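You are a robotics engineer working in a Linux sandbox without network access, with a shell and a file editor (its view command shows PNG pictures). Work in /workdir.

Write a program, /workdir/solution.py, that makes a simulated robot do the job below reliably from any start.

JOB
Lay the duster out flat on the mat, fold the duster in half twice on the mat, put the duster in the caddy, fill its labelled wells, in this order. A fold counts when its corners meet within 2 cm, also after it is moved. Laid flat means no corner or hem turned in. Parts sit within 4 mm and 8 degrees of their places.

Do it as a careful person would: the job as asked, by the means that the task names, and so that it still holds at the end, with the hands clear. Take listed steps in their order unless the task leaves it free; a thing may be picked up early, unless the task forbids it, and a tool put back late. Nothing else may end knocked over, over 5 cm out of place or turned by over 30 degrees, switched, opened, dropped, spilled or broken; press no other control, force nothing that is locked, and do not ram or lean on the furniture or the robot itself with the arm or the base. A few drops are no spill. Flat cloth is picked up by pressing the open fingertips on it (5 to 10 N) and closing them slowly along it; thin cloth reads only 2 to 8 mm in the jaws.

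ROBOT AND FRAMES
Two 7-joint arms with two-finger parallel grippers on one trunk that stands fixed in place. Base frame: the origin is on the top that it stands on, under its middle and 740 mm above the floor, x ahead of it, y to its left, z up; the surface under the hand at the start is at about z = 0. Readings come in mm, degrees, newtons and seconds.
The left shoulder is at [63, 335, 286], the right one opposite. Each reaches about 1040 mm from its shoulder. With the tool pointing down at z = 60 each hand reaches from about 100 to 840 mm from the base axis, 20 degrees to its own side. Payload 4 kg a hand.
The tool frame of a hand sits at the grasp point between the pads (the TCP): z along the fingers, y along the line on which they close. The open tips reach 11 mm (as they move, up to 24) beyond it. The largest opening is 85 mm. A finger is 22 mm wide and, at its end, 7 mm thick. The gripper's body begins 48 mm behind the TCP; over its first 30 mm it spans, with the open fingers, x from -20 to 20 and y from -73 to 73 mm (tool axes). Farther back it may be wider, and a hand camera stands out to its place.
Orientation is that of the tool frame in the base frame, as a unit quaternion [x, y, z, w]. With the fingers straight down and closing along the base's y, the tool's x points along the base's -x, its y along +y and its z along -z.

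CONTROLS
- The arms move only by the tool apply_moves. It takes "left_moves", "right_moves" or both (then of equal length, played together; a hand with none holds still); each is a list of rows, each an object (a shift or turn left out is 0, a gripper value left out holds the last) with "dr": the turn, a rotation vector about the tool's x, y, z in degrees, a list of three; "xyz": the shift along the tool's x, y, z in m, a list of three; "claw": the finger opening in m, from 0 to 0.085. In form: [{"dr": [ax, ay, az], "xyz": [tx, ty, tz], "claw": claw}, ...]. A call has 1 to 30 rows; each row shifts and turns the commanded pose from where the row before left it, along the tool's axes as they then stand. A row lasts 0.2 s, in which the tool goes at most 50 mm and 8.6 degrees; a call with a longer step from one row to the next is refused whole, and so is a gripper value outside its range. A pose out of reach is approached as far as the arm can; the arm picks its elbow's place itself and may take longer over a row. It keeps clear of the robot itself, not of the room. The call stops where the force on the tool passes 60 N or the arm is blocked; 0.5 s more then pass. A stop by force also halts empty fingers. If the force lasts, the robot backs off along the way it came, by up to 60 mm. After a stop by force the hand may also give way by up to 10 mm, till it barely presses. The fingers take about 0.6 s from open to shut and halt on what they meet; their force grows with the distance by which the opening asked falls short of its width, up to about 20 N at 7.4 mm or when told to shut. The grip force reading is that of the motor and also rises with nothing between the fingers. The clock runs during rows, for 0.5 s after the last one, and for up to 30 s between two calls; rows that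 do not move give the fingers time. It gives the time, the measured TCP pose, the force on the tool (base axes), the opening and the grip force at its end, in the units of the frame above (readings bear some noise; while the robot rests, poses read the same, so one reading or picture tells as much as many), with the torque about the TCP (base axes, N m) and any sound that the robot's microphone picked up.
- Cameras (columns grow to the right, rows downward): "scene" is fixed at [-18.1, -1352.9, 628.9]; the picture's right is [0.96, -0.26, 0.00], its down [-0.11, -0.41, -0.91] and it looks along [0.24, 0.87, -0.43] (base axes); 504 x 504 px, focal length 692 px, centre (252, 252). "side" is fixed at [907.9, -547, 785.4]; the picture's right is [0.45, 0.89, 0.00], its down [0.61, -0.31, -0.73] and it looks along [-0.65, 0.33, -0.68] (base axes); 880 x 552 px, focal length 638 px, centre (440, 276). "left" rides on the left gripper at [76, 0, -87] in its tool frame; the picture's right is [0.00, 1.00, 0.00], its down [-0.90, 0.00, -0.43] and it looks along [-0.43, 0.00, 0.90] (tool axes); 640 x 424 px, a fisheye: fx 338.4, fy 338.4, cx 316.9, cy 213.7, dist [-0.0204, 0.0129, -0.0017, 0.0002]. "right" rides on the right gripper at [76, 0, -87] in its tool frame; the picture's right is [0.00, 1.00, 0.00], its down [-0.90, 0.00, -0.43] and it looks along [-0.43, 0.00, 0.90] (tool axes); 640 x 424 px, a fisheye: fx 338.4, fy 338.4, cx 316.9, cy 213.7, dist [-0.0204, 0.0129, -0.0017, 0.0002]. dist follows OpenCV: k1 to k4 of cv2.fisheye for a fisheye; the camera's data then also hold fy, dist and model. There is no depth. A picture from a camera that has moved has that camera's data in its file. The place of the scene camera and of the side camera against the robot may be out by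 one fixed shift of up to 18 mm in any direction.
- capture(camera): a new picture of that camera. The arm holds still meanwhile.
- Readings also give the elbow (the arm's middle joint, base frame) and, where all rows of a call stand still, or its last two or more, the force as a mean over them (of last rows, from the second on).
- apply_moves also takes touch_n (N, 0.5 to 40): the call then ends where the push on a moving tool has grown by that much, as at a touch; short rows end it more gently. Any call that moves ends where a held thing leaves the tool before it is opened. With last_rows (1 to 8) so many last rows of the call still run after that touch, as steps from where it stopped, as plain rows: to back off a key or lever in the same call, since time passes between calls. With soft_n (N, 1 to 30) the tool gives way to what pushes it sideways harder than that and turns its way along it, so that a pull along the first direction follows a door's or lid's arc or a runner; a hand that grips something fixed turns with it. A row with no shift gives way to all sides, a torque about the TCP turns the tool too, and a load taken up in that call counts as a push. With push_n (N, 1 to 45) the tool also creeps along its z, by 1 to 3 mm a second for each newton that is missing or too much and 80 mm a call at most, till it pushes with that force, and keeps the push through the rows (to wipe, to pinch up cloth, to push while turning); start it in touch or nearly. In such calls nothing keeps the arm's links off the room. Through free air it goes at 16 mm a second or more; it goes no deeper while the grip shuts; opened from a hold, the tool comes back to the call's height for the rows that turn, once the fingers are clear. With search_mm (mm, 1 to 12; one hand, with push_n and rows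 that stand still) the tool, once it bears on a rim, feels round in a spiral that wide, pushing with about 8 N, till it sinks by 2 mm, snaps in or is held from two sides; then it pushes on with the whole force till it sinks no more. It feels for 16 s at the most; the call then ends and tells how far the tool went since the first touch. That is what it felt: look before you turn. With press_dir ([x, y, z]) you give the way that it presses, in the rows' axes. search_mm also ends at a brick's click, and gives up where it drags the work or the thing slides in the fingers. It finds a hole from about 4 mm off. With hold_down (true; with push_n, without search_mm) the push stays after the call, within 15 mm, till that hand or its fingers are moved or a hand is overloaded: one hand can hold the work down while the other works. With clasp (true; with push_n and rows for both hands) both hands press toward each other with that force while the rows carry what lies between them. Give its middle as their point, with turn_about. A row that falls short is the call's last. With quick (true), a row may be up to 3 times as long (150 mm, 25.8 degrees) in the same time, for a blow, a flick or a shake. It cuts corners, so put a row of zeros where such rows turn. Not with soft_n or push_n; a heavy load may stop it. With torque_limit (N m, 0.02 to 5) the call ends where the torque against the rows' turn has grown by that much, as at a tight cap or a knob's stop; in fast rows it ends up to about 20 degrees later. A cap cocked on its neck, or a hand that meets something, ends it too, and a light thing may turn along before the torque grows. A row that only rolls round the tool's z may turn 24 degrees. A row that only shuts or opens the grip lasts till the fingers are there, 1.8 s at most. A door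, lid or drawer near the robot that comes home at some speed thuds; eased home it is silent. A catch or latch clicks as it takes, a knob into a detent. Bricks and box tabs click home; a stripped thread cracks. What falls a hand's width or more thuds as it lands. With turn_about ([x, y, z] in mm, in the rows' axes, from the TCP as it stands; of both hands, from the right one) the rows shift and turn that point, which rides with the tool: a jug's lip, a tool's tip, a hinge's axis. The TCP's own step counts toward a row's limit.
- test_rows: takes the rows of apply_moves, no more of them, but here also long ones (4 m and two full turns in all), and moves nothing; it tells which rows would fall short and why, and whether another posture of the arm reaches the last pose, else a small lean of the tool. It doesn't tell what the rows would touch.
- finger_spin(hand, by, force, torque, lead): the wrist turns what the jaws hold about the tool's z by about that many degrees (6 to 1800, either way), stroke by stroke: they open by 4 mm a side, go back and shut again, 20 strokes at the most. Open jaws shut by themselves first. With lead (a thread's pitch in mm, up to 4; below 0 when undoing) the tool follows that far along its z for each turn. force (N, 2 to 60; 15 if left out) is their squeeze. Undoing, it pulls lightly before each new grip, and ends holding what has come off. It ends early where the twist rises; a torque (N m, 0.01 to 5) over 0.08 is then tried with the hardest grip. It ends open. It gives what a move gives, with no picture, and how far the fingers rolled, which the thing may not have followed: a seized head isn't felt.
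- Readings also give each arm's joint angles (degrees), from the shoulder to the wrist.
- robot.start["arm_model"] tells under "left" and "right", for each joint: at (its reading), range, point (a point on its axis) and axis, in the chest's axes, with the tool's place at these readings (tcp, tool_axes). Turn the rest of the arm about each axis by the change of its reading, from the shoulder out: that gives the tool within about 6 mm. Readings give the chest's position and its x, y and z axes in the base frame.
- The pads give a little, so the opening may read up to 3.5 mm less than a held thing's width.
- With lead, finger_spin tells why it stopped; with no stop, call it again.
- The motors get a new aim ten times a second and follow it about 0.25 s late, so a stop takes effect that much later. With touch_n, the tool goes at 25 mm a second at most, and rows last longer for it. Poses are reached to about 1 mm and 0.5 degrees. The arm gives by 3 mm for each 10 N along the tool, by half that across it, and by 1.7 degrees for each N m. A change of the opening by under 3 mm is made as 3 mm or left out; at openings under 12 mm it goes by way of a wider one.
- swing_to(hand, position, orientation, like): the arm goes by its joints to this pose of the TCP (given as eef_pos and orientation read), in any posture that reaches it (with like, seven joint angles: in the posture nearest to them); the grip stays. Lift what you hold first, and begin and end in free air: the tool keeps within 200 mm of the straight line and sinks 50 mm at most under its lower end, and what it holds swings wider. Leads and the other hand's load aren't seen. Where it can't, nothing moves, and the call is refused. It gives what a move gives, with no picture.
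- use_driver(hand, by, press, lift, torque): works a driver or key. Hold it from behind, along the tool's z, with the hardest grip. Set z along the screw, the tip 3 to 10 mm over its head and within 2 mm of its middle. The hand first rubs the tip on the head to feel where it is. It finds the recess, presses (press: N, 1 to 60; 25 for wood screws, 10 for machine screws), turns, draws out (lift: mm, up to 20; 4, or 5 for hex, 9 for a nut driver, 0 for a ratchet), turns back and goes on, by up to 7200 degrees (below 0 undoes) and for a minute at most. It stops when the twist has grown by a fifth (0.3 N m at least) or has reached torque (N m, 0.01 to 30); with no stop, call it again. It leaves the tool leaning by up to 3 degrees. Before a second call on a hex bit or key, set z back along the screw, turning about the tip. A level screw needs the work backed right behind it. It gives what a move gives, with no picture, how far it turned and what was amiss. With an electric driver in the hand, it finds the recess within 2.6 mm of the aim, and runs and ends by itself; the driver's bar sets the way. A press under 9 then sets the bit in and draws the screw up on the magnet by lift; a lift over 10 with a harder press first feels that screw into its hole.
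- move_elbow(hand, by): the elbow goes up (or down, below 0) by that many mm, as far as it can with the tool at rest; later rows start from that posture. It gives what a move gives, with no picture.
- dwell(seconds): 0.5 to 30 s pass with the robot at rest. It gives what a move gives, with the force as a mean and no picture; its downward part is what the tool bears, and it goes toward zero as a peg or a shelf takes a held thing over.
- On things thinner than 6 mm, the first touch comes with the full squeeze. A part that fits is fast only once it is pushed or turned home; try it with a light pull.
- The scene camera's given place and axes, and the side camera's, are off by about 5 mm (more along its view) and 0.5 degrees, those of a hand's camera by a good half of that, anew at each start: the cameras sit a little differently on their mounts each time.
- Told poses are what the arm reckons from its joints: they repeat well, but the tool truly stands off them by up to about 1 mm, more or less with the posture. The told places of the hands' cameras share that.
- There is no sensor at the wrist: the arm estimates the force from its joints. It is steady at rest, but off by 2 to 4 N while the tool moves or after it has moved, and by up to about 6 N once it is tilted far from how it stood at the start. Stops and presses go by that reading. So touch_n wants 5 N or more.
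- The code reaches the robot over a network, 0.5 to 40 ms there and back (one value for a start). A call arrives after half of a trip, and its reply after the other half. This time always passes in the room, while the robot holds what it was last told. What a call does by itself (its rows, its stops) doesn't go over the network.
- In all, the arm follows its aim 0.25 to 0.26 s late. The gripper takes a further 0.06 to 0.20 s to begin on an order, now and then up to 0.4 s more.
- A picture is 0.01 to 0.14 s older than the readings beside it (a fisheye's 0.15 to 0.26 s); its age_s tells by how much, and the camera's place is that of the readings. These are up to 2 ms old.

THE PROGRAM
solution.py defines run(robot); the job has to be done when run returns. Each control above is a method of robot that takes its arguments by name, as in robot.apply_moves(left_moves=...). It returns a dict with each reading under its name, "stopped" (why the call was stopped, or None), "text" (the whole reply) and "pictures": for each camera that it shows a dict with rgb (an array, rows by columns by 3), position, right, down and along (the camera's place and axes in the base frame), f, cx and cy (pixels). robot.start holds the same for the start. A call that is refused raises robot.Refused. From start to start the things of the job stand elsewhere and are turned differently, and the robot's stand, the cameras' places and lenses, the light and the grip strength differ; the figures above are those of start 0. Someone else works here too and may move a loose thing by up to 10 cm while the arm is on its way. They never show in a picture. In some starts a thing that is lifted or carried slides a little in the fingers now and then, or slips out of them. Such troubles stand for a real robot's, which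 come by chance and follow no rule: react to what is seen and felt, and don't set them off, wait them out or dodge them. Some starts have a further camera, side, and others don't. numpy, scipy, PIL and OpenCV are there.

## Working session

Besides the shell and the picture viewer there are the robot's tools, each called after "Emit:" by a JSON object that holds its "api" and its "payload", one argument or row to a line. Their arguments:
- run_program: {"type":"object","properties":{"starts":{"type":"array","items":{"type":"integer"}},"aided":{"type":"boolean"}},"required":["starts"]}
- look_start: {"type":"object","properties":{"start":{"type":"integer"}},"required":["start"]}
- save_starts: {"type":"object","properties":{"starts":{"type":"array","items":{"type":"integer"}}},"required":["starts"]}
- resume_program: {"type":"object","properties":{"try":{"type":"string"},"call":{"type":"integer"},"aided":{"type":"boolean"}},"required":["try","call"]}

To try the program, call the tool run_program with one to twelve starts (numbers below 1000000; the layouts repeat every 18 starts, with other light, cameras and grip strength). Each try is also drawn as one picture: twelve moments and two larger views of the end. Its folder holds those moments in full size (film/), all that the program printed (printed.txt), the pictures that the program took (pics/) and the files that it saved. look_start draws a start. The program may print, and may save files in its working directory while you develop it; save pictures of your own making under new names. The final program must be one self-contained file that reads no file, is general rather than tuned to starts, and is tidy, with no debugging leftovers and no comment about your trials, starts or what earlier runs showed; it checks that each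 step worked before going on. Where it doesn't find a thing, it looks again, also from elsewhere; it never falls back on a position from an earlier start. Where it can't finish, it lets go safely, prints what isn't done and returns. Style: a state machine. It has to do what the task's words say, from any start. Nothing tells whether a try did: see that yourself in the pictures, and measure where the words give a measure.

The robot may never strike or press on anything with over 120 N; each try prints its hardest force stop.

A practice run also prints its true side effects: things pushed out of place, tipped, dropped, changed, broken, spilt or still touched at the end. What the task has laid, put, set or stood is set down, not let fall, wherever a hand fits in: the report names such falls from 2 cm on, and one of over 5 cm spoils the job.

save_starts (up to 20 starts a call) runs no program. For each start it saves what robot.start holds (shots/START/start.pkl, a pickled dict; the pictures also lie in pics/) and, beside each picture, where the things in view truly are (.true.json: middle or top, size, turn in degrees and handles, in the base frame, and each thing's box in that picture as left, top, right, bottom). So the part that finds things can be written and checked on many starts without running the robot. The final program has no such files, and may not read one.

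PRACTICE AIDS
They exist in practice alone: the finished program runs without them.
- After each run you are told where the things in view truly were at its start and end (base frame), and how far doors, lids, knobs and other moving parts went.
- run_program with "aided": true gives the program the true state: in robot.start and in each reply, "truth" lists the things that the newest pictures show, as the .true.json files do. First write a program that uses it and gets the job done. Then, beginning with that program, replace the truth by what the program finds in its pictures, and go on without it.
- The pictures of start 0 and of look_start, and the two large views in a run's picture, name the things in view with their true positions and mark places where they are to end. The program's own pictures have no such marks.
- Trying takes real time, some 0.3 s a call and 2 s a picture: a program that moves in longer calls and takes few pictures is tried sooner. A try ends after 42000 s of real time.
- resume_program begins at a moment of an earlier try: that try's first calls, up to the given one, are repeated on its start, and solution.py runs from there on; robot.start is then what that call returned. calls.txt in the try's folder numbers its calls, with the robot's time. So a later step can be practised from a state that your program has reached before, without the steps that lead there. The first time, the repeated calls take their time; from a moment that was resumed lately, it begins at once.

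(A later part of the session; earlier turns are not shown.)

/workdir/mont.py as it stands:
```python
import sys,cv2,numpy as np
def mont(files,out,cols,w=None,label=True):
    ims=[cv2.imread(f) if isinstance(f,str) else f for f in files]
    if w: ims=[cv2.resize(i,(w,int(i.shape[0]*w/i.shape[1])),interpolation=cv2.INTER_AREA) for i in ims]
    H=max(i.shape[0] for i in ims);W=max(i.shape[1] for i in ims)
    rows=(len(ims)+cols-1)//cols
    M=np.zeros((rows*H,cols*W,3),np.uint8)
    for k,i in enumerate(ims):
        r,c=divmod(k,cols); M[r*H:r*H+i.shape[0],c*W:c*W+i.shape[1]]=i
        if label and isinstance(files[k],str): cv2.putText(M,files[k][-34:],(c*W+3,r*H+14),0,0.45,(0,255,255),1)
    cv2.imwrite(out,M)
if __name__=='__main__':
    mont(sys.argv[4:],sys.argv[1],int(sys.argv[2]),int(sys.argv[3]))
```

View /workdir/v/a.png

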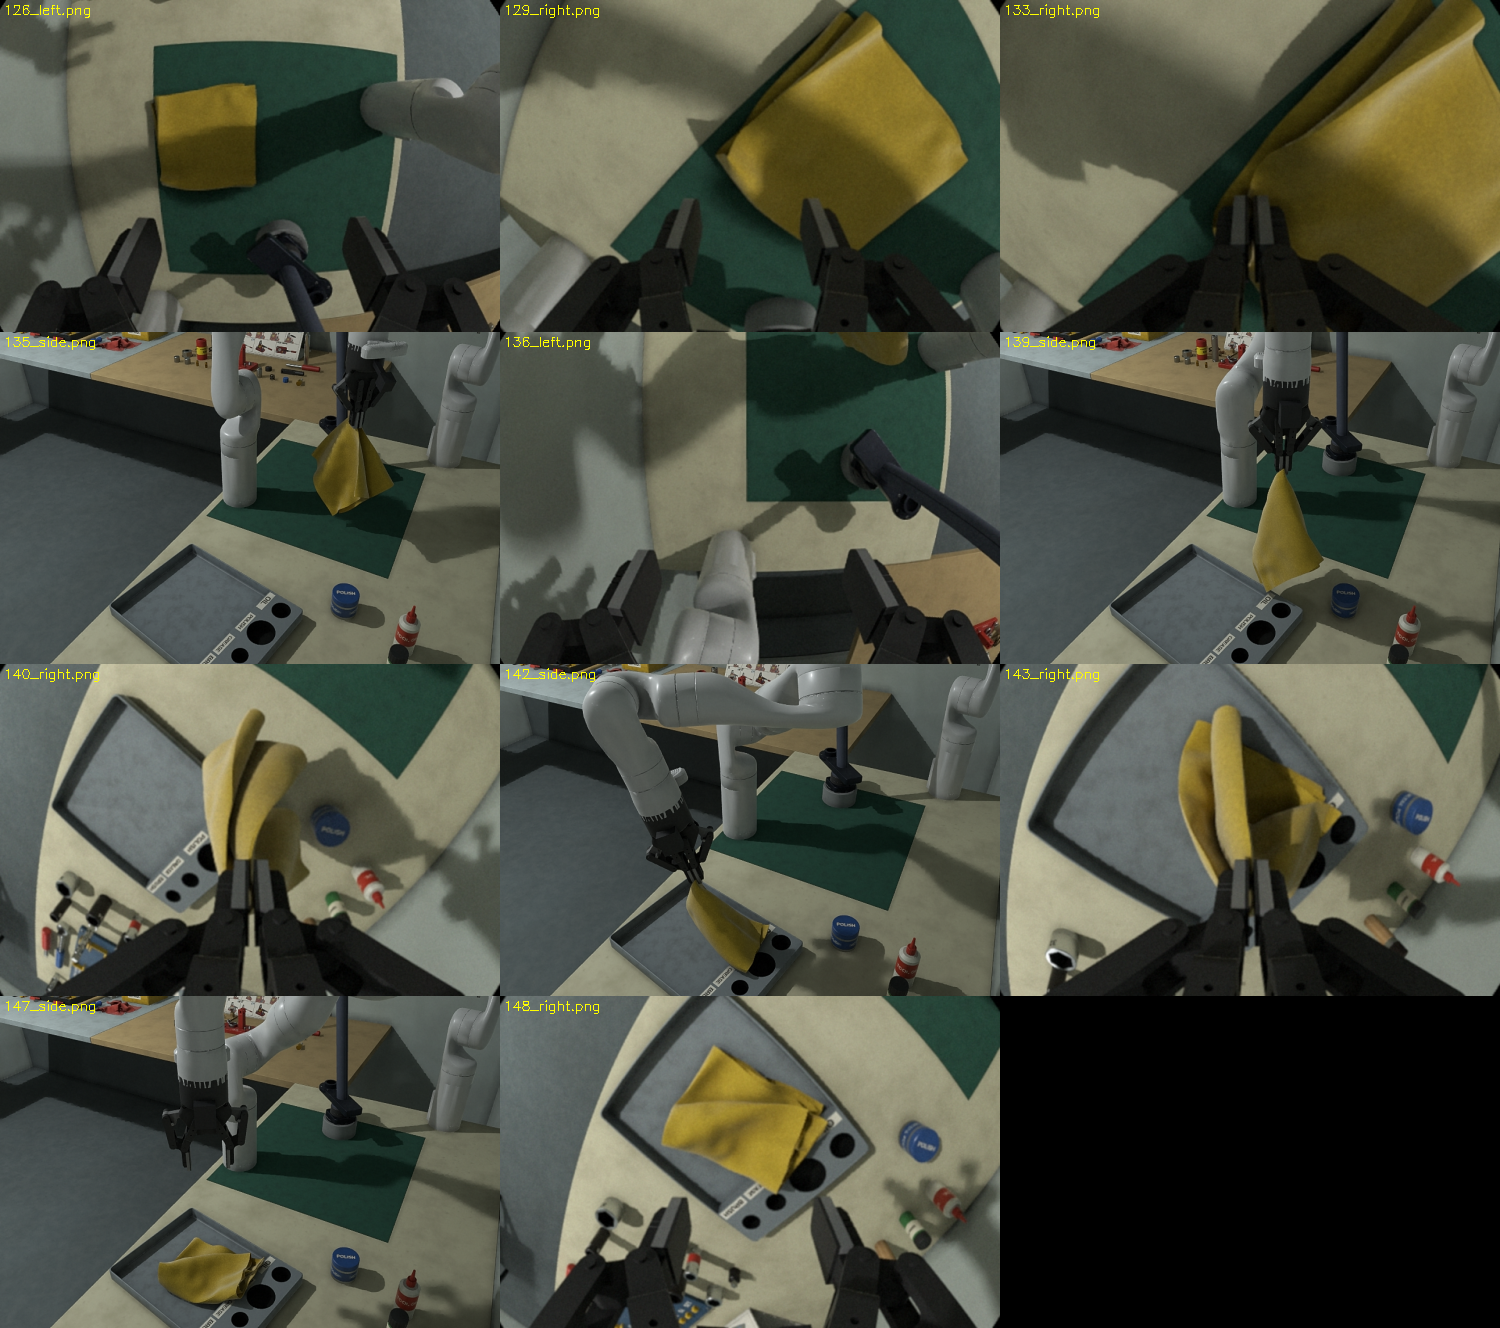

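```bash
cd /workdir && ls && cut -c1-220 lib1.py
```

```text
crop.py
e1.py
e10.py
e11.py
e12.py
e13.py
e14.py
e15.py
e16.py
e17.py
e18.py
e19.py
e2.py
e20.py
e21.py
e22.py
e23.py
e24.py
e25.py
e26.py
e27.py
e28.py
e29.py
e3.py
e30.py
e31.py
e4.py
e5.py
e6.py
e7.py
e8.py
e9.py
k1.py
k2.py
kin.py
last.sh
lib0.py
lib1.py
mont.py
orth.py
pics
runs
shots
solution.py
start0
summ.py
v
vis.py
import math, time, pickle
import numpy as np, cv2
from scipy.spatial.transform import Rotation as Rot
_log=open('log.txt','w')
_print=print
def print(*a): _print(*a,file=_log,flush=True)
np.set_printoptions(precision=1,suppress=True,linewidth=200)
T=Rot.from_euler('z',-45,degrees=True); O=np.array([110.,-103,0])
def B(p): return O+T.apply(np.array(p,float))
def U(p): return T.inv().apply(np.array(p,float)-O)
def hv(a): return np.array([math.cos(math.radians(a)),math.sin(math.radians(a)),0.])
def hd(d): return math.degrees(math.atan2(d[1],d[0]))
Z=np.array([0,0,1.])
def ori(cam,lean=0.,toward=None):
    toward=cam if toward is None else toward
    return Rot.from_rotvec(hv(toward+90)*math.radians(lean))*Rot.from_euler('z',cam+180,degrees=True)*Rot.from_quat([0,1,0,0])
def ext(g): return 11+math.sqrt(57.5**2-(g/2-5.5)**2)-44
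def tcp(tip,R,g=0):
    a=R.apply(Z); return np.array(tip,float)-a*ext(g)+Z*11*abs(R.apply([1,0,0])[2])
class Kin:
    def __init__(s,m,chest):
        s.at=np.array(m['at']);s.rng=np.array(m['range']);s.pt=U(np.array(m['point'])+chest)
        s.ax=T.inv().apply(np.array(m['axis']));s.ax/=np.linalg.norm(s.ax,axis=1)[:,None]
        s.tcp=U(np.array(m['tcp'])+chest); s.R=(T.inv()*Rot.from_matrix(np.array(m['tool_axes']).T)).as_matrix()
        s.sg=np.sign(s.ax[0][2])
    def fk(s,q):
        R=np.eye(3);t=np.zeros(3);P=[];A=[]
        for i in range(7):
            p=R@s.pt[i]+t;a=R@s.ax[i];P.append(p);A.append(a)
            Ri=cv2.Rodrigues(a*math.radians(q[i]-s.at[i]))[0]
            R=Ri@R;t=Ri@(t-p)+p
        return R@s.tcp+t,R@s.R,np.array(P),np.array(A)
    def ik(s,p,R,q0,rest=0):
        q=np.array(q0,float);R=R.as_matrix()
        for it in range(60):
            t,Rt,P,A=s.fk(q)
            e=np.r_[p-t,300*cv2.Rodrigues(R@Rt.T)[0].ravel()]
            J=np.vstack([np.cross(A,t-P).T,300*A.T])
            Ji=J.T@np.linalg.inv(J@J.T+100*np.eye(6))
            d=Ji@e
            z=np.zeros(7); z[2]=-math.radians(q[2]-rest)*.5
            d+=z-Ji@(J@z)
            d*=min(1,.4/np.abs(d).max())
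            q=np.clip(q+np.degrees(d),s.rng[:,0],s.rng[:,1])
            if np.abs(d).max()<1e-3:break
        return q,np.linalg.norm(e)
    def solve(s,p,R,rest=0):
        h=hd(p-R.apply([0,0,310])-s.pt[0]); j7=(h-hd(R.apply([1,0,0]))+180)%360-180
        return s.ik(p,R,[s.sg*(h-45),20,0,100,0,60,-s.sg*j7],rest)
HANDS=('left','right')
class Bot:
    def __init__(s,robot):
        s.r=robot; s.last=robot.start
        m=robot.start.get('arm_model') or pickle.loads(MODEL)
        s.K={h:Kin(m[h],np.array(robot.start['chest position'])) for h in HANDS}
    def pose(s,h): return U(s.last[h+'_eef_pos']),T.inv()*Rot.from_quat(s.last[h+'_orientation'])
    def path(s,step=40,astep=8,pad=0,**kw):
        """each hand: list of (pos,R[,claw]) waypoints"""
        W={h:kw.pop(h) for h in HANDS if h in kw}
        cur={h:s.pose(h) for h in W}; rows={h:[] for h in W}
        for k in range(len(next(iter(W.values())))):
            n=1;tg={}
            for h in W:
                w=W[h][k];p0,R0=cur[h]
                p=p0 if w[0] is None else np.array(w[0],float);R=R0 if w[1] is None else w[1]
                tg[h]=p,R,(w[2] if len(w)>2 else None)
                n=max(n,math.ceil(np.linalg.norm(p-p0)/step),math.ceil(np.degrees((R0.inv()*R).magnitude())/astep))
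            for h,(p,R,c) in tg.items():
                p0,R0=cur[h];rv=(R0.inv()*R).as_rotvec()
                for i in range(n):
                    r={'xyz':((R0*Rot.from_rotvec(rv*i/n)).inv().apply((p-p0)/n)/1000).tolist(),'dr':np.degrees(rv/n).tolist()}
                    if c is not None:r['claw']=c/1000
                    rows[h].append(r)
                cur[h]=p,R
        for h in W: rows[h]+=[{}]*pad
        for i in range(0,len(rows[h]),30):
            s.call('apply_moves',W,**{h+'_moves':v[i:i+30] for h,v in rows.items()},**kw)
            if s.last['stopped']: break
        return s.last
    def go(s,**kw): return s.path(**{k:([v] if k in HANDS else v) for k,v in kw.items()})
    def call(s,name,hs,**kw):
        t=time.time(); s.last=getattr(s.r,name)(**kw); s.show(hs,time.time()-t); return s.last
    def swing(s,h,p,R,rest=0):
        p=np.array(p,float);q,e=s.K[h].solve(p,R,rest)
        print('swing',h,q,round(e,1))
        return s.call('swing_to',[h],hand=h,position=B(p).tolist(),orientation=(T*R).as_quat().tolist(),like=q.tolist())
    def show(s,hs,dt=0):
        L=s.last
        for h in hs:
            print(f"t={L['clock']:.1f} rt={dt:.0f} {h[0]} {U(L[h+'_eef_pos'])} F={L[h+'_wrist_force']} gap={L[h+'_finger_gap']} g={L[h+'_grip_force']} J={np.round(L[h+'_joint angles']).astype(int)} elb={np.round(U(L[h+'_
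    def cap(s,*cs):
        for c in cs: r=s.r.capture(camera=c)
        s.seen=r; return s.duster(r)
    def duster(s,r=None):
        t=thing(r or s.last,'duster')
        if t:
            print('   duster',U(t['centre']),'own',np.round(U(t['own_corners'])).astype(int).tolist(),'open',t['lies_open'],'top',t['top_z'],{k:v for k,v in t.items() if k not in('name','centre','own_corners','lies_open'
            return U(t['own_corners'])
    def pinch(s,h,p,R,op=30,zs=4,push=7,steps=6,hover=45):
        s.go(**{h:(tcp(np.r_[p[:2],zs+hover],R,op),R,op)})
        s.go(**{h:(tcp(np.r_[p[:2],zs+4],R,op),R,op)})
        s.call('apply_moves',[h],**{h+'_moves':[{}]*3+[{'claw':op*(1-(i+1)/steps)/1000} for i in range(steps)]+[{}]*2},push_n=push,press_dir=R.inv().apply(-Z).tolist())
        s.duster()
def thing(r,name):
    for t in r.get('truth') or []:
        if name in t['name'] and 'centre' in t: return t
MODEL=b'\x80\x04\x95\xad\x06\x00\x00\x00\x00\x00\x00}\x94(\x8c\x04left\x94}\x94(\x8c\x02at\x94]\x94(G@G\xe7\xae\x14z\xe1HG@CC\xd7\n=p\xa4G@\x02Q\xeb\x85\x1e\xb8RG@N\xc0\x00\x00\x00\x00\x00G\xbf\xf6\xe1G\xae\x14z\xe1G@T\x
def pair(m,a,S): return np.array(m,float)-hv(a)*S/2,np.array(m,float)+hv(a)*S/2
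def slide(b,push,n,**hs):
    rows={}
    for h,d in hs.items():
        R=b.pose(h)[1]; rows[h+'_moves']=[{}]*3+[{'xyz':(R.inv().apply(np.array(d,float))/n/1000).tolist()}]*n
    kw={}
    if len(hs)==1: kw['press_dir']=R.inv().apply(-Z).tolist()
    b.call('apply_moves',list(hs),push_n=push,**rows,**kw); b.duster()
def top(b):
    b.go(right=([330,60,250],ori(45,10)))
    b.go(left=([60,60,380],ori(0,-12),85))
    b.cap('left')
def loc(b,h,d): return (b.pose(h)[1].inv().apply(np.array(d,float))/1000).tolist()
def tipgrip(b,h,c,out,R,op=30,inset=27,push=6,zs=2,steps=5,follow=1.):
    """corner c, outward heading; the inner finger stays put"""
    p=np.r_[c[:2],0]-hv(out)*(inset-op/2)
    b.path(**{h:[(tcp(p+Z*(zs+45),R,op),R,op),(tcp(p+Z*(zs+4),R,op),R,op)]})
    d=loc(b,h,-hv(out)*op/2/steps*follow)
    b.call('apply_moves',[h],**{h+'_moves':[{}]*3+[{'claw':op*(1-(i+1)/steps)/1000,'xyz':d} for i in range(steps)]+[{}]*2},push_n=push,press_dir=R.inv().apply(-Z).tolist())
    b.duster()
def laydown(b,A,S,mid,fin):
    pass
def edgegrip(b,h,c,out,R,op=30,inset=27,push=6,zs=2,follow=1.):
    p=np.r_[c[:2],0]-hv(out)*(inset-op/2)
    b.path(**{h:[(tcp(p+Z*(zs+45),R,op),R,op),(tcp(p+Z*(zs+4),R,op),R,op)]})
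    gs=list(np.arange(op-6,12.5,-6));rows=[{}]*3;g0=op
    for g in gs+[0]:
        if g==0: rows+=[{'claw':0.,'xyz':loc(b,h,-hv(out)*g0/2*follow)}]
        else: rows+=[{'claw':g/1000,'xyz':loc(b,h,-hv(out)*(g0-g)/2*follow)}]
        g0=g
    b.call('apply_moves',[h],**{h+'_moves':rows+[{}]*3},push_n=push,press_dir=R.inv().apply(-Z).tolist())
    b.duster()
def pinch2(b,h,p,R,op=30,push=7,zs=4,d=None,st=5):
    p=np.r_[p[:2],0]
    b.path(**{h:[(tcp(p+Z*(zs+45),R,op),R,op),(tcp(p+Z*(zs+4),R,op),R,op)]})
    rows=[{}]*3;g0=op
    for g in list(np.arange(op-st,11.9,-st))+[0]:
        rows+=[{'claw':g/1000}]
        if d is not None: rows[-1]['xyz']=loc(b,h,d*(g0-g)/2)
        g0=g
    b.call('apply_moves',[h],**{h+'_moves':rows+[{}]*4},push_n=push,press_dir=R.inv().apply(-Z).tolist())
    b.duster()
def squeeze(b,hs,op,push=6,st=5):
    rows=[{}]*3+[{'claw':g/1000} for g in list(np.arange(op-st,11.9,-st))+[0]]+[{}]*3
    kw={'press_dir':b.pose(hs[0])[1].inv().apply(-Z).tolist()} if len(hs)==1 else {}
    b.call('apply_moves',hs,**{h+'_moves':rows for h in hs},push_n=push,**kw)
    return b.duster()
def WP(*ws,op=0,c=None): return [(tcp(w[:3],ori(*w[3:]),op),ori(*w[3:]),c) for w in ws]
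def squeeze2(b,ins,op,push=7,st=6,lead=4,end=0,follow=1.):
    """ins: hand -> inward unit vector; inner finger static"""
    hs=list(ins);rows={h:[{}]*3 for h in hs};g0=op
    for k,g in enumerate(list(np.arange(op-st,max(end+2,11.9),-st))+[end]):
        for h in hs: rows[h].append({'claw':g/1000,'xyz':loc(b,h,ins[h]*((g0-g)/2*follow+(lead if k==0 else 0)))})
        g0=g
    kw={'press_dir':b.pose(hs[0])[1].inv().apply(-Z).tolist()} if len(hs)==1 else {}
    b.call('apply_moves',hs,**{h+'_moves':rows[h]+[{}]*3 for h in hs},push_n=push,**kw)
    return b.duster()
def ori2(cam,lean,roll,out): return Rot.from_rotvec(hv(out+90)*math.radians(roll))*ori(cam,lean)
```

```bash
cd /workdir && for f in e3 e11 e18 e24 e22 e23; do echo "#### $f"; cat $f.py; done; cat last.sh
```

```text
#### e3
ITEMS={'oil':(35,50),'polish':(52,32),'grease':(30,45),'brush':(26,45)}
def park(b):
    base=b.K['right'].pt[0]
    it={n:U(thing(b.r.start,n)['centre']) for n in ITEMS}
    order=sorted(it,key=lambda n:-np.linalg.norm((it[n]-base)[:2]))
    for k,n in enumerate(order):
        d,z=ITEMS[n];p=np.r_[it[n][:2],z];h=hd(p-base);R=ori(h,35)
        b.swing('right',p+Z*130,R)
        b.go(right=(None,None,d+22))
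        b.go(right=(p,R))
        b.go(right=(None,None,0),pad=3)
        b.go(right=(p+Z*110,R))
        q=np.array([620-75*k,300,z]);R2=ori(180,35)
        b.path(right=[((p+q)/2+Z*110,ori((h+180)/2,35)),(q+Z*110,R2)])
        b.go(right=(q+Z*.5,R2))
        b.go(right=(None,None,d+22),pad=2)
        b.go(right=(q+Z*130,R2))
    b.cap('side')
def run(robot):
    b=Bot(robot)
    c=b.duster(robot.start)
    p,R=b.pose('left')
    b.go(left=([150,200,300],R))
    b.swing('left',[-50,150,250],ori(-45))
    park(b)
    m=c.mean(0)
    e=(c[0]-c[3])*[1,1,0];e/=np.linalg.norm(e);n=np.cross(Z,e)
    pl=c[3]+e*28+n*16; pr=c[0]+(n-e)*23
    RL=ori(hd(n),-25); RR=ori(hd(n)-45,12)
    b.swing('right',pr+Z*200,RR)
    b.cap('right')
    b.pinch('right',pr,RR,hover=70)
    b.cap('right')
    b.swing('left',pl+[-80,30,200],RL)
    b.cap('left')
    b.pinch('left',pl,RL,hover=70)
    b.cap('left')
    b.go(left=(pl+Z*100,None),right=(pr+Z*100,None),step=25)
    b.cap('left','right','side')
#### e11
def run(robot):
    b=Bot(robot)
    c=b.duster(robot.start)
    t=[t for t in robot.start['truth'] if t['name']=='caddy' and 'top' in t][0]
    m=U(t['top']);a=(t['yaw']+45+45)%90-45
    n=hv(a);e=hv(a+90)
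    def tr(p): return np.array([(p-m)@n,(p-m)@e])
    pl=m+n*(-112+17)+e*(tr(c[3])[1]-15); pr=m+n*(tr(c[0])[0]+18)+e*(-112+27)
    RL=ori(a,-22); RR=ori(a-30,10,a)
    b.swing('right',pr+Z*200,RR)
    b.pinch('right',pr,RR,op=24,hover=60)
    b.cap('right')
    b.swing('left',pl+[-80,30,200],RL)
    b.pinch('left',pl,RL,op=26,hover=60)
    assert b.last['right_finger_gap']>.8
    b.go(left=(pl+Z*100,None),right=(pr+Z*100,None),step=25)
    L=[];Rr=[]
    for m,a,S,RL,RR in[([370,-60,230],-90,220,ori(0,-22),ori(-30,10,0)),([300,40,360],-70,270,ori(15,-18),ori(10,5,0)),([230,150,420],-40,285,ori(40,-12),ori(60,0)),([110,270,420],0,295,ori(70,10,0),ori(110,0))]:
        l,r=pair(m,a,S);L.append((l,RL));Rr.append((r,RR))
    b.path(left=L,right=Rr,step=30,pad=3)
    b.cap('scene','side','right')
    L=[];Rr=[]
    for m,RL,RR in[([100,280,365],ori(70,10,0),ori(110,0)),([95,225,320],ori(70,10,0),ori(110,5)),([85,45,170],ori(70,20,0),ori(90,20,45))]:
        l,r=pair(m,0,295);L.append((l,RL));Rr.append((r,RR))
    b.path(left=L,right=Rr,step=25)
    b.cap('side')
    RL=ori(70,15,30);RR=ori(60,35,45)
    b.go(left=(tcp([-65,-108,12],RL),RL),right=(tcp([230,-100,12],RR),RR),step=20)
    b.go(left=(None,None,35),right=(None,None,35),pad=1)
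    b.go(left=(b.pose('left')[0]+[10,10,120],None,60),right=(b.pose('right')[0]+[10,10,120],None,60))
    top(b)
#### e18
def named(c):
    m=c.mean(0);return [c[np.argmax((c-m)@hv(a))]*[1,1,0] for a in(-135,-45,45,135)]
def run(robot):
    b=Bot(robot)
    A,Bc,C,D=named(b.duster(robot.start))
    l0=(A+D)/2;r0=(Bc+C)/2;a=hd(r0-l0);m=(l0+r0)/2
    l0,r0=pair(m,a,262)
    R=ori(a)
    b.go(left=(l0+[20,20,170],R,36),right=(r0+Z*150,R,36))
    b.path(left=[(tcp(l0+Z*6,R,36),R)],right=[(tcp(r0+Z*6,R,36),R)])
    rows=[{}]*3+[{'claw':g/1000} for g in(31,26,21,16,12,0)]+[{}]*4
    b.call('apply_moves',HANDS,left_moves=rows,right_moves=rows,push_n=6);b.duster()
    b.cap('left','right')
    def W(*ws):
        o={'left':[],'right':[]}
        for u,v,z in ws:
            l,r=pair([u,v,z],0,258);o['left'].append((tcp(l,R),R));o['right'].append((tcp(r,R),R))
        return o
    b.path(**W((m[0]+5,m[1],100),(m[0]+8,m[1],195)),step=20)
    b.cap('side','right')
    b.path(**W((m[0]+8,25,190),(m[0]+5,75,135),(m[0]-3,150,65),(m[0]-8,212,12)),step=20)
    b.cap('side')
    b.go(left=(None,None,40),right=(None,None,40),pad=1);b.duster()
    b.go(left=(b.pose('left')[0]+[0,0,80],None,60),right=(b.pose('right')[0]+[0,0,80],None,60))
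    top(b)
#### e24
def named(c):
    m=c.mean(0);return [c[np.argmax((c-m)@hv(a))]*[1,1,0] for a in(-135,-45,45,135)]
def run(robot):
    b=Bot(robot)
    A,Bc,C,D=named(b.duster(robot.start))
    l0=(A+D)/2;r0=(Bc+C)/2;a=hd(r0-l0);m=(l0+r0)/2
    l0,r0=pair(m,a,262)
    R=ori(a)
    b.go(left=(l0+[20,20,170],R,36),right=(r0+Z*150,R,36))
    b.path(left=[(tcp(l0+Z*6,R,36),R)],right=[(tcp(r0+Z*6,R,36),R)])
    rows=[{}]*3+[{'claw':g/1000} for g in(31,26,21,16,12,0)]+[{}]*2
    b.call('apply_moves',HANDS,left_moves=rows,right_moves=rows,push_n=6);b.duster()
    def W(*ws):
        o={'left':[],'right':[]}
        for u,v,z in ws:
            l,r=pair([u,v,z],0,258);o['left'].append((tcp(l,R),R));o['right'].append((tcp(r,R),R))
        return o
    b.path(**W((m[0]+5,m[1],100),(95,m[1]+20,200),(95,290,195)),step=25);b.duster()
    b.path(**W((95,235,160),(95,170,110),(95,110,55),(95,62,14)),step=20)
    b.cap('side')
    b.go(left=(None,None,40),right=(None,None,40),pad=1);b.duster()
    b.go(left=(b.pose('left')[0]+[0,0,80],None,60),right=(b.pose('right')[0]+[0,0,80],None,60))
    top(b)
#### e22
def run(robot):
    b=Bot(robot)
    c=b.duster(robot.start)
    RL=ori(90,10);RR=ori(90)
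    def W(*ws,op=0,c=None):
        o={'left':[],'right':[]}
        for u,v,z in ws:
            l,r=pair([u,v,z],-90,S);o['left'].append((tcp(l,RL,op),RL,c));o['right'].append((tcp(r,RR,op),RR,c))
        return o
    b.go(left=([77,230,150],RL,op),right=([130,50,150],RR,op))
    b.path(**W((u0,141,60),(u0,141,9),op=op))
    if mid:
        rows=[{}]*3+[{'claw':g/1000} for g in np.linspace(op,mid,7)[1:]]
        b.call('apply_moves',HANDS,left_moves=rows,right_moves=rows,push_n=push);b.duster()
        b.path(**W((u0,141,rise),op=mid));b.duster()
        b.cap('right')
        b.go(left=(None,None,0),right=(None,None,0),pad=2);b.duster()
    else:
        rows=[{}]*3+[{'claw':g/1000} for g in list(range(op-6,11,-6))+[0]]+[{}]*3
        b.call('apply_moves',HANDS,left_moves=rows,right_moves=rows,push_n=push);b.duster()
    b.cap('right')
    b.path(**W((u0,141,100),(u0,141,195)),step=20)
    b.cap('side','right')
    b.path(**W((250,141,190),(185,141,155),(115,141,105),(45,141,50),(-10,141,16)),step=20)
    b.cap('side')
    b.go(left=(None,None,45),right=(None,None,45),pad=1);b.duster()
    b.go(left=(b.pose('left')[0]+[0,14,80],None,60),right=(b.pose('right')[0]+[0,0,80],None,60))
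    top(b)
#### e23
def run(robot):
    b=Bot(robot)
    c=b.duster(robot.start)
    b.go(left=([-150,230,420],ori(0,-10),85))
    Oc=np.array([-24,230,0]);out=135
    R=ori(45,-6,out)
    b.go(right=(Oc+[30,-30,130],R,50))
    b.cap('right')
    edgegrip(b,'right',Oc,out,R,50,38,zs=8)
    b.cap('right')
    p=Oc-hv(out)*38
    def W(*ws): return [(tcp(w[:3],ori(*w[3:])),ori(*w[3:])) for w in ws]
    b.path(right=W((p[0],p[1],60,45),(60,140,170,45),(110,90,260,45)),step=20)
    b.cap('side','left')
    b.path(right=W((250,0,270,-50),(360,30,265,-146)),step=25)
    b.cap('side','right')
    m=np.array([497,-100,0]);d=hv(-56)
    ws=[]
    for s,z,l in[(-190,250,0),(-120,215,5),(-40,160,15),(30,95,25),(92,30,35)]:
        q=m+d*s;ws.append((q[0],q[1],z,-146,l,-56))
    b.path(right=W(*ws),step=20)
    b.cap('side','right')
    b.go(right=(None,None,30),pad=1);b.duster()
    b.go(right=(b.pose('right')[0]+[15,-20,80],None,60))
    b.go(right=([470,-60,260],ori(-146)))
    b.cap('side','right')
D=${1:-$(ls -d runs/* | tail -1)}; echo $D; cat $D/log.txt | tail -${2:-70} | cut -c1-190
python3 - $D <<'P'
import sys,glob,cv2,os,re
from mont import mont
D=sys.argv[1]
fs=[f for f in sorted(glob.glob(D+'/pics/*.png')) if '/000_' not in f][-12:]
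ims=[]
for f in fs:
    im=cv2.imread(f);h,w=im.shape[:2]
    if h==w: im=im[h//6:h//6+w*2//3]
    im=cv2.resize(im,(500,332),interpolation=cv2.INTER_AREA); cv2.putText(im,os.path.basename(f),(3,14),0,.45,(0,255,255)); ims.append(im)
if ims: mont(ims,'v/a.png',min(3,len(ims)))
P
```

View /workdir/start0/pics/000_side.png

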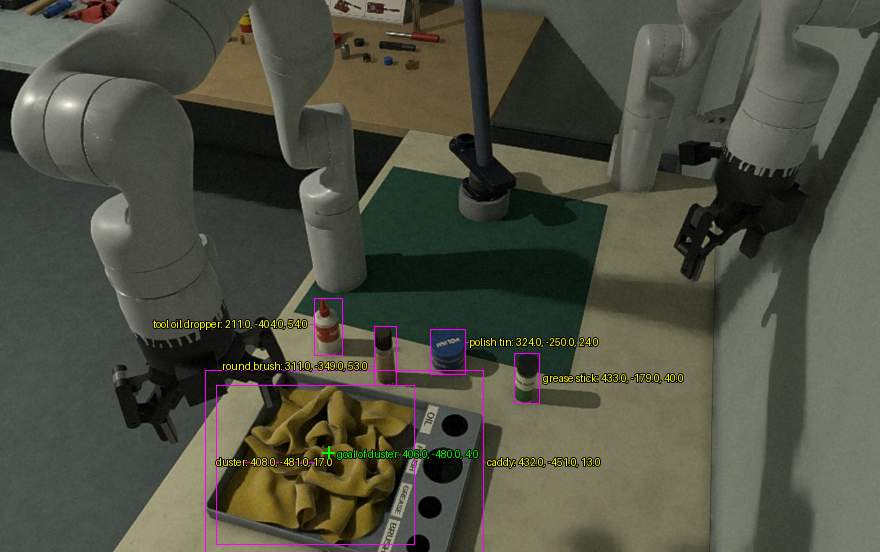

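```bash
cd /workdir && cat shots/4/pics/000_side.true.json | head -c 5000; ls runs; ls runs/028_start4 runs/028_start4/pics; cat runs/028_start4/log.txt | cut -c1-260; cat vis.py crop.py mont.py
```

```text
{"time_s": 0.0, "things": [{"name": "duster", "centre": [393.0, -526.0, 17.0], "corners": [[247.0, -512.0, 12.0], [364.0, -676.0, 5.0], [510.0, -551.0, 5.0], [402.0, -381.0, 5.0]], "top_z": 55.0, "own_corners": [[247.0, -512.0, 12.0], [364.0, -676.0, 5.0], [498.0, -587.0, 5.0], [402.0, -381.0, 5.0]], "lies_open": 0.34, "box": [206, 369, 459, 545]}, {"name": "mat", "top": [110.0, -103.0, 2.0], "size": [464.0, 464.0], "yaw": 45.0}, {"name": "caddy", "top": [391.0, -525.0, 4.0], "size": [224.0, 224.0], "yaw": 34.0}, {"name": "caddy", "centre": [423.0, -503.0, 13.0], "size": [232.0, 310.0, 26.0], "yaw": -56.0, "tilt": 0, "foot_top_z": [0.0, 26.0], "box": [192, 352, 533, 552]}, {"name": "tool oil dropper", "centre": [174.0, -436.0, 54.0], "size": [35.0, 35.0, 108.0], "yaw": -32.0, "tilt": 0, "foot_top_z": [0.0, 108.0], "box": [356, 268, 384, 340]}, {"name": "polish tin", "centre": [396.0, -254.0, 23.0], "size": [52.0, 52.0, 46.0], "yaw": 71.0, "tilt": 0, "foot_top_z": [0.0, 46.0], "box": [534, 370, 580, 426]}, {"name": "grease stick", "centre": [266.0, -404.0, 40.0], "size": [30.0, 30.0, 80.0], "yaw": 110.0, "tilt": 0, "foot_top_z": [0.0, 80.0], "box": [397, 314, 422, 376]}, {"name": "round brush", "centre": [287.0, -322.0, 53.0], "size": [26.0, 26.0, 106.0], "yaw": -50.0, "tilt": 0, "foot_top_z": [0.0, 106.0], "box": [464, 298, 486, 373]}, {"name": "deep twenty-four socket", "centre": [585.0, -682.0, 33.0], "size": [34.0, 34.0, 66.0], "yaw": -57.0, "tilt": 0, "foot_top_z": [0.0, 66.0]}, {"name": "spark plug socket", "centre": [641.0, -623.0, 32.0], "size": [23.0, 23.0, 64.0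], "yaw": -66.0, "tilt": 0, "foot_top_z": [0.0, 64.0]}, {"name": "short thirty-two socket", "centre": [524.0, -744.0, 19.0], "size": [44.0, 44.0, 38.0], "yaw": 151.0, "tilt": 0, "foot_top_z": [0.0, 38.0]}, {"name": "tall socket extension", "centre": [639.0, -740.0, 63.0], "size": [23.0, 23.0, 125.0], "yaw": -75.0, "tilt": 0, "foot_top_z": [0.0, 125.0]}, {"name": "deep eighteen socket", "centre": [576.0, -797.0, 33.0], "size": [26.0, 26.0, 66.0], "yaw": 165.0, "tilt": 0, "foot_top_z": [0.0, 66.0]}, {"name": "drive adaptor", "centre": [705.0, -565.0, 20.0], "size": [23.0, 23.0, 40.0], "yaw": -58.0, "tilt": 0, "foot_top_z": [0.0, 40.0]}, {"name": "deep twenty-seven socket", "centre": [699.0, -679.0, 33.0], "size": [38.0, 38.0, 66.0], "yaw": -60.0, "tilt": 0, "foot_top_z": [0.0, 66.0]}, {"name": "short twenty-four socket", "centre": [756.0, -619.0, 19.0], "size": [34.0, 34.0, 38.0], "yaw": 175.0, "tilt": 0, "foot_top_z": [0.0, 38.0]}]}002_start4
003_start4
004_start4
005_start4
006_start4
007_start4
008_start4
009_start4
010_start4
011_start4
012_start4
013_start4
014_start4
015_start4
016_start4
017_start4
018_start4
019_start4
020_start4
021_start4
022_start4
023_start4
024_start4
025_start4
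026_start4
027_start4
028_start4
029_start4
030_start4
031_start4
032_start4
033_start4
034_start4
035_start4
036_start4
037_start4
038_start4
runs/028_start4:
calls.txt
film
film.png
log.txt
pics
printed.txt
solution.py

runs/028_start4/pics:
105_left.json
105_left.png
111_right.json
111_right.png
113_right.json
113_right.png
116_side.json
116_side.png
117_right.json
117_right.png
119_side.json
119_side.png
125_left.json
125_left.png
   duster [ 72.1 134.4   5. ] own [[256, 49, 13], [251, 56, 1], [-103, 54, 3], [-96, 48, 7]] open 0.51 top 18.0 {}
t=157.3 rt=2 l [ 77.6 230.6 149.2] F=[0.8, 0.1, -0.2] gap=54.3 g=0.0 J=[ 49  26   8 106 -18  50 -75] elb=[-157  263  664] 
t=157.3 rt=2 r [129.8  50.3 148.3] F=[1.3, -0.9, 0.0] gap=54.3 g=0.1 J=[  6  10 -42 134  11  39 -12] elb=[ 175 -144  701] 
t=158.8 rt=2 l [ 76.1 208.7  30.8] F=[0.8, 1.1, 1.6] gap=54.3 g=0.1 J=[ 48  39   3 112 -24  30 -70] elb=[-75 261 612] 
t=158.8 rt=2 r [76.8 76.7 29.3] F=[-0.1, -0.9, 0.6] gap=54.3 g=0.1 J=[ 42  32 -17 138  39  14 -49] elb=[141  27 643] 
t=163.2 rt=19 l [ 77.4 208.1  29.3] F=[-0.2, 0.6, 6.7] gap=16.0 g=1.7 J=[ 48  40   3 112 -24  31 -70] elb=[-74 262 610] 
t=163.2 rt=19 r [75.9 77.2 28.4] F=[-1.3, -0.2, 6.5] gap=14.8 g=3.0 J=[ 42  32 -16 138  39  14 -49] elb=[141  27 642] 
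   duster [ 72.1 132.9   5. ] own [[235, 44, 15], [231, 49, 3], [-84, 50, 3], [-77, 45, 7]] open 0.46 top 26.0 {}
t=163.9 rt=4 l [ 74.5 209.4  32.5] F=[1.5, 0.3, -0.7] gap=15.7 g=0.1 J=[ 48  39   4 112 -24  31 -70] elb=[-77 260 613] 
t=163.9 rt=4 r [76.4 76.7 31.4] F=[-1.2, 0.0, -0.5] gap=13.7 g=0.0 J=[ 42  32 -17 137  38  15 -49] elb=[143  25 644] 
   duster [ 72.8 133.6   5. ] own [[240, 49, 14], [235, 53, 3], [-84, 50, 3], [-77, 45, 7]] open 0.46 top 28.0 {}
   duster [ 72.8 133.6   5. ] own [[240, 49, 14], [235, 53, 3], [-84, 50, 3], [-77, 45, 7]] open 0.46 top 28.0 {}
t=169.9 rt=31 l [ 74.5 208.7  33.1] F=[0.2, -1.1, -0.1] gap=8.4 g=20.1 J=[ 48  39   3 112 -24  31 -70] elb=[-78 261 613] 
t=169.9 rt=31 r [76.7 76.9 31.7] F=[0.0, 1.0, 1.2] gap=5.3 g=5.1 J=[ 42  32 -17 137  38  15 -49] elb=[142  25 644] 
   duster [ 75.  132.9   5. ] own [[239, 51, 15], [236, 55, 3], [-78, 46, 3], [-69, 40, 7]] open 0.45 top 28.0 {}
   duster [ 75.  132.9   5. ] own [[239, 51, 15], [236, 55, 3], [-78, 46, 3], [-69, 40, 7]] open 0.45 top 28.0 {}
t=172.4 rt=13 l [ 76.4 209.4 220.2] F=[1.5, 2.4, -2.5] gap=7.3 g=18.3 J=[ 53  20  10 100 -15  62 -82] elb=[-197  256  680] 
t=172.4 rt=13 r [ 75.   77.1 218.7] F=[-1.9, -3.1, 0.5] gap=4.8 g=4.2 J=[ 14   5 -43 121   4  56 -15] elb=[ 148 -172  705] 
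   duster [ 72.8 139.3 122. ] own [[83, 49, 36], [69, 69, 25], [60, 69, 29], [58, 54, 43]] open 0.07 top 214.0 {}
t=178.3 rt=30 l [-10.  209.7  42.2] F=[0.6, -0.1, 0.0] gap=7.6 g=18.6 J=[ 45  32  -1 128 -27  22 -66] elb=[-118  275  642] 
t=178.3 rt=30 r [-10.6  76.1  40.7] F=[-0.1, -0.7, 1.9] gap=4.8 g=4.1 J=[ 57  32 -19 132  29  20 -55] elb=[ 86  21 644] 
   duster [ 55.9 139.3   8. ] own [[153, 48, 9], [155, 67, 4], [144, 74, 3], [127, 54, 3]] open 0.25 top 36.0 {}
t=179.7 rt=4 l [-10.  209.7  42.2] F=[0.7, 0.6, 0.0] gap=45.6 g=0.1 J=[ 46  32  -1 128 -26  21 -67] elb=[-119  273  643] 
t=179.7 rt=4 r [-10.5  75.9  40.8] F=[-0.8, -1.4, 1.4] gap=44.8 g=0.0 J=[ 57  32 -19 132  29  20 -55] elb=[ 86  21 645] 
   duster [ 55.2 138.6   7. ] own [[153, 48, 8], [155, 67, 4], [144, 74, 3], [127, 54, 3]] open 0.27 top 37.0 {}
t=180.8 rt=1 l [ -9.8 223.9 122.3] F=[-0.1, 1.2, -0.6] gap=60.5 g=0.0 J=[ 49  20   6 124 -19  38 -72] elb=[-197  267  681] 
t=180.8 rt=1 r [-10.1  75.7 120. ] F=[0.2, -0.6, 0.2] gap=60.8 g=0.1 J=[ 46  20 -31 127  17  36 -44] elb=[128 -53 681] 
t=184.0 rt=2 r [329.7  63.3 250.6] F=[-0.7, -0.4, 0.8] gap=60.8 g=0.1 J=[ -3  15 -11 102   2  74  -8] elb=[ 208 -130  693] 
t=187.0 rt=2 l [ 61.3  59.5 379.9] F=[-0.6, 0.7, 3.1] gap=85.1 g=0.0 J=[ 68  12 -12  81   9  78 -35] elb=[-257  242  697] 
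   duster [ 55.2 138.6   7. ] own [[153, 48, 8], [155, 67, 4], [144, 74, 3], [127, 54, 3]] open 0.27 top 37.0 {}
import json,numpy as np,cv2,math
from lib0 import uv,touv,S2
def load(f):
    f=f.rsplit('.',1)[0]
    c=json.load(open(f+'.json'))
    for k in('position','right','down','along'): c[k]=np.array(c[k],float)
    c['rgb']=cv2.imread(f+'.png')[...,::-1].copy()
    return c
def project(c,P):
    d=np.asarray(P,float)-c['position']
    x,y,z=d@c['right'],d@c['down'],d@c['along']
    if c.get('model')=='fisheye':
        r=np.hypot(x,y)+1e-9; th=np.arctan2(r,z); k=c['dist']; t2=th*th
        s=th*(1+t2*(k[0]+t2*(k[1]+t2*(k[2]+t2*k[3]))))/r
        return np.stack([c['cx']+c['f']*x*s,c['cy']+c['fy']*y*s],-1)
    return np.stack([c['cx']+c['f']*x/z,c['cy']+c['f']*y/z],-1)
def ray(c,px):
    px=np.asarray(px,float)
    x=(px[...,0]-c['cx'])/c['f']; y=(px[...,1]-c['cy'])/c.get('fy',c['f'])
    if c.get('model')=='fisheye':
        rd=np.hypot(x,y)+1e-12; th=rd.copy(); k=c['dist']
        for _ in range(8):
            t2=th*th; th=rd/(1+t2*(k[0]+t2*(k[1]+t2*(k[2]+t2*k[3]))))
        x,y,z=x/rd*np.sin(th),y/rd*np.sin(th),np.cos(th)
    else: z=np.ones_like(x)
    d=x[...,None]*c['right']+y[...,None]*c['down']+z[...,None]*c['along']
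    return d/np.linalg.norm(d,axis=-1,keepdims=True)
def hit(c,px,z):
    d=ray(c,px); return c['position']+d*((z-c['position'][2])/d[...,2])[...,None]
def ortho(c,z=0,u0=-450,u1=850,v0=-300,v1=500,s=1.,grid=True):
    U,V=np.meshgrid(np.arange(u0,u1,1/s),np.arange(v1,v0,-1/s))
    P=np.stack([110+(U+V)*S2,-103+(V-U)*S2,np.full(U.shape,float(z))],-1)
    p=project(c,P).astype(np.float32)
    im=cv2.remap(c['rgb'][...,::-1].copy(),p[...,0],p[...,1],cv2.INTER_CUBIC)
    if grid:
        for u in range(-400,900,100):
            x=int((u-u0)*s); cv2.line(im,(x,0),(x,im.shape[0]),(120,120,0),1); cv2.putText(im,str(u),(x+2,12),0,.4,(0,255,255))
        for v in range(-300,600,100):
            y=int((v1-v)*s); cv2.line(im,(0,y),(im.shape[1],y),(120,120,0),1); cv2.putText(im,str(v),(2,y-2),0,.4,(0,255,255))
    return im
import cv2,sys
from mont import mont
from vis import *
from lib0 import uv
def crop(f,x,y,w=160,o=500):
    im=cv2.imread(f); im=cv2.getRectSubPix(im,(w,w),(float(x),float(y))); im=cv2.resize(im,(o,o),interpolation=cv2.INTER_CUBIC)
    return (255*(im/255.)**.65).astype('uint8')
def at(f,u,v,z=5,w=160,o=500):
    c=load(f);x,y=project(c,np.array([110+(u+v)*S2,-103+(v-u)*S2,z]));return crop(f,x,y,w,o)
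import sys,cv2,numpy as np
def mont(files,out,cols,w=None,label=True):
    ims=[cv2.imread(f) if isinstance(f,str) else f for f in files]
    if w: ims=[cv2.resize(i,(w,int(i.shape[0]*w/i.shape[1])),interpolation=cv2.INTER_AREA) for i in ims]
    H=max(i.shape[0] for i in ims);W=max(i.shape[1] for i in ims)
    rows=(len(ims)+cols-1)//cols
    M=np.zeros((rows*H,cols*W,3),np.uint8)
    for k,i in enumerate(ims):
        r,c=divmod(k,cols); M[r*H:r*H+i.shape[0],c*W:c*W+i.shape[1]]=i
        if label and isinstance(files[k],str): cv2.putText(M,files[k][-34:],(c*W+3,r*H+14),0,0.45,(0,255,255),1)
    cv2.imwrite(out,M)
if __name__=='__main__':
    mont(sys.argv[4:],sys.argv[1],int(sys.argv[2]),int(sys.argv[3]))
```

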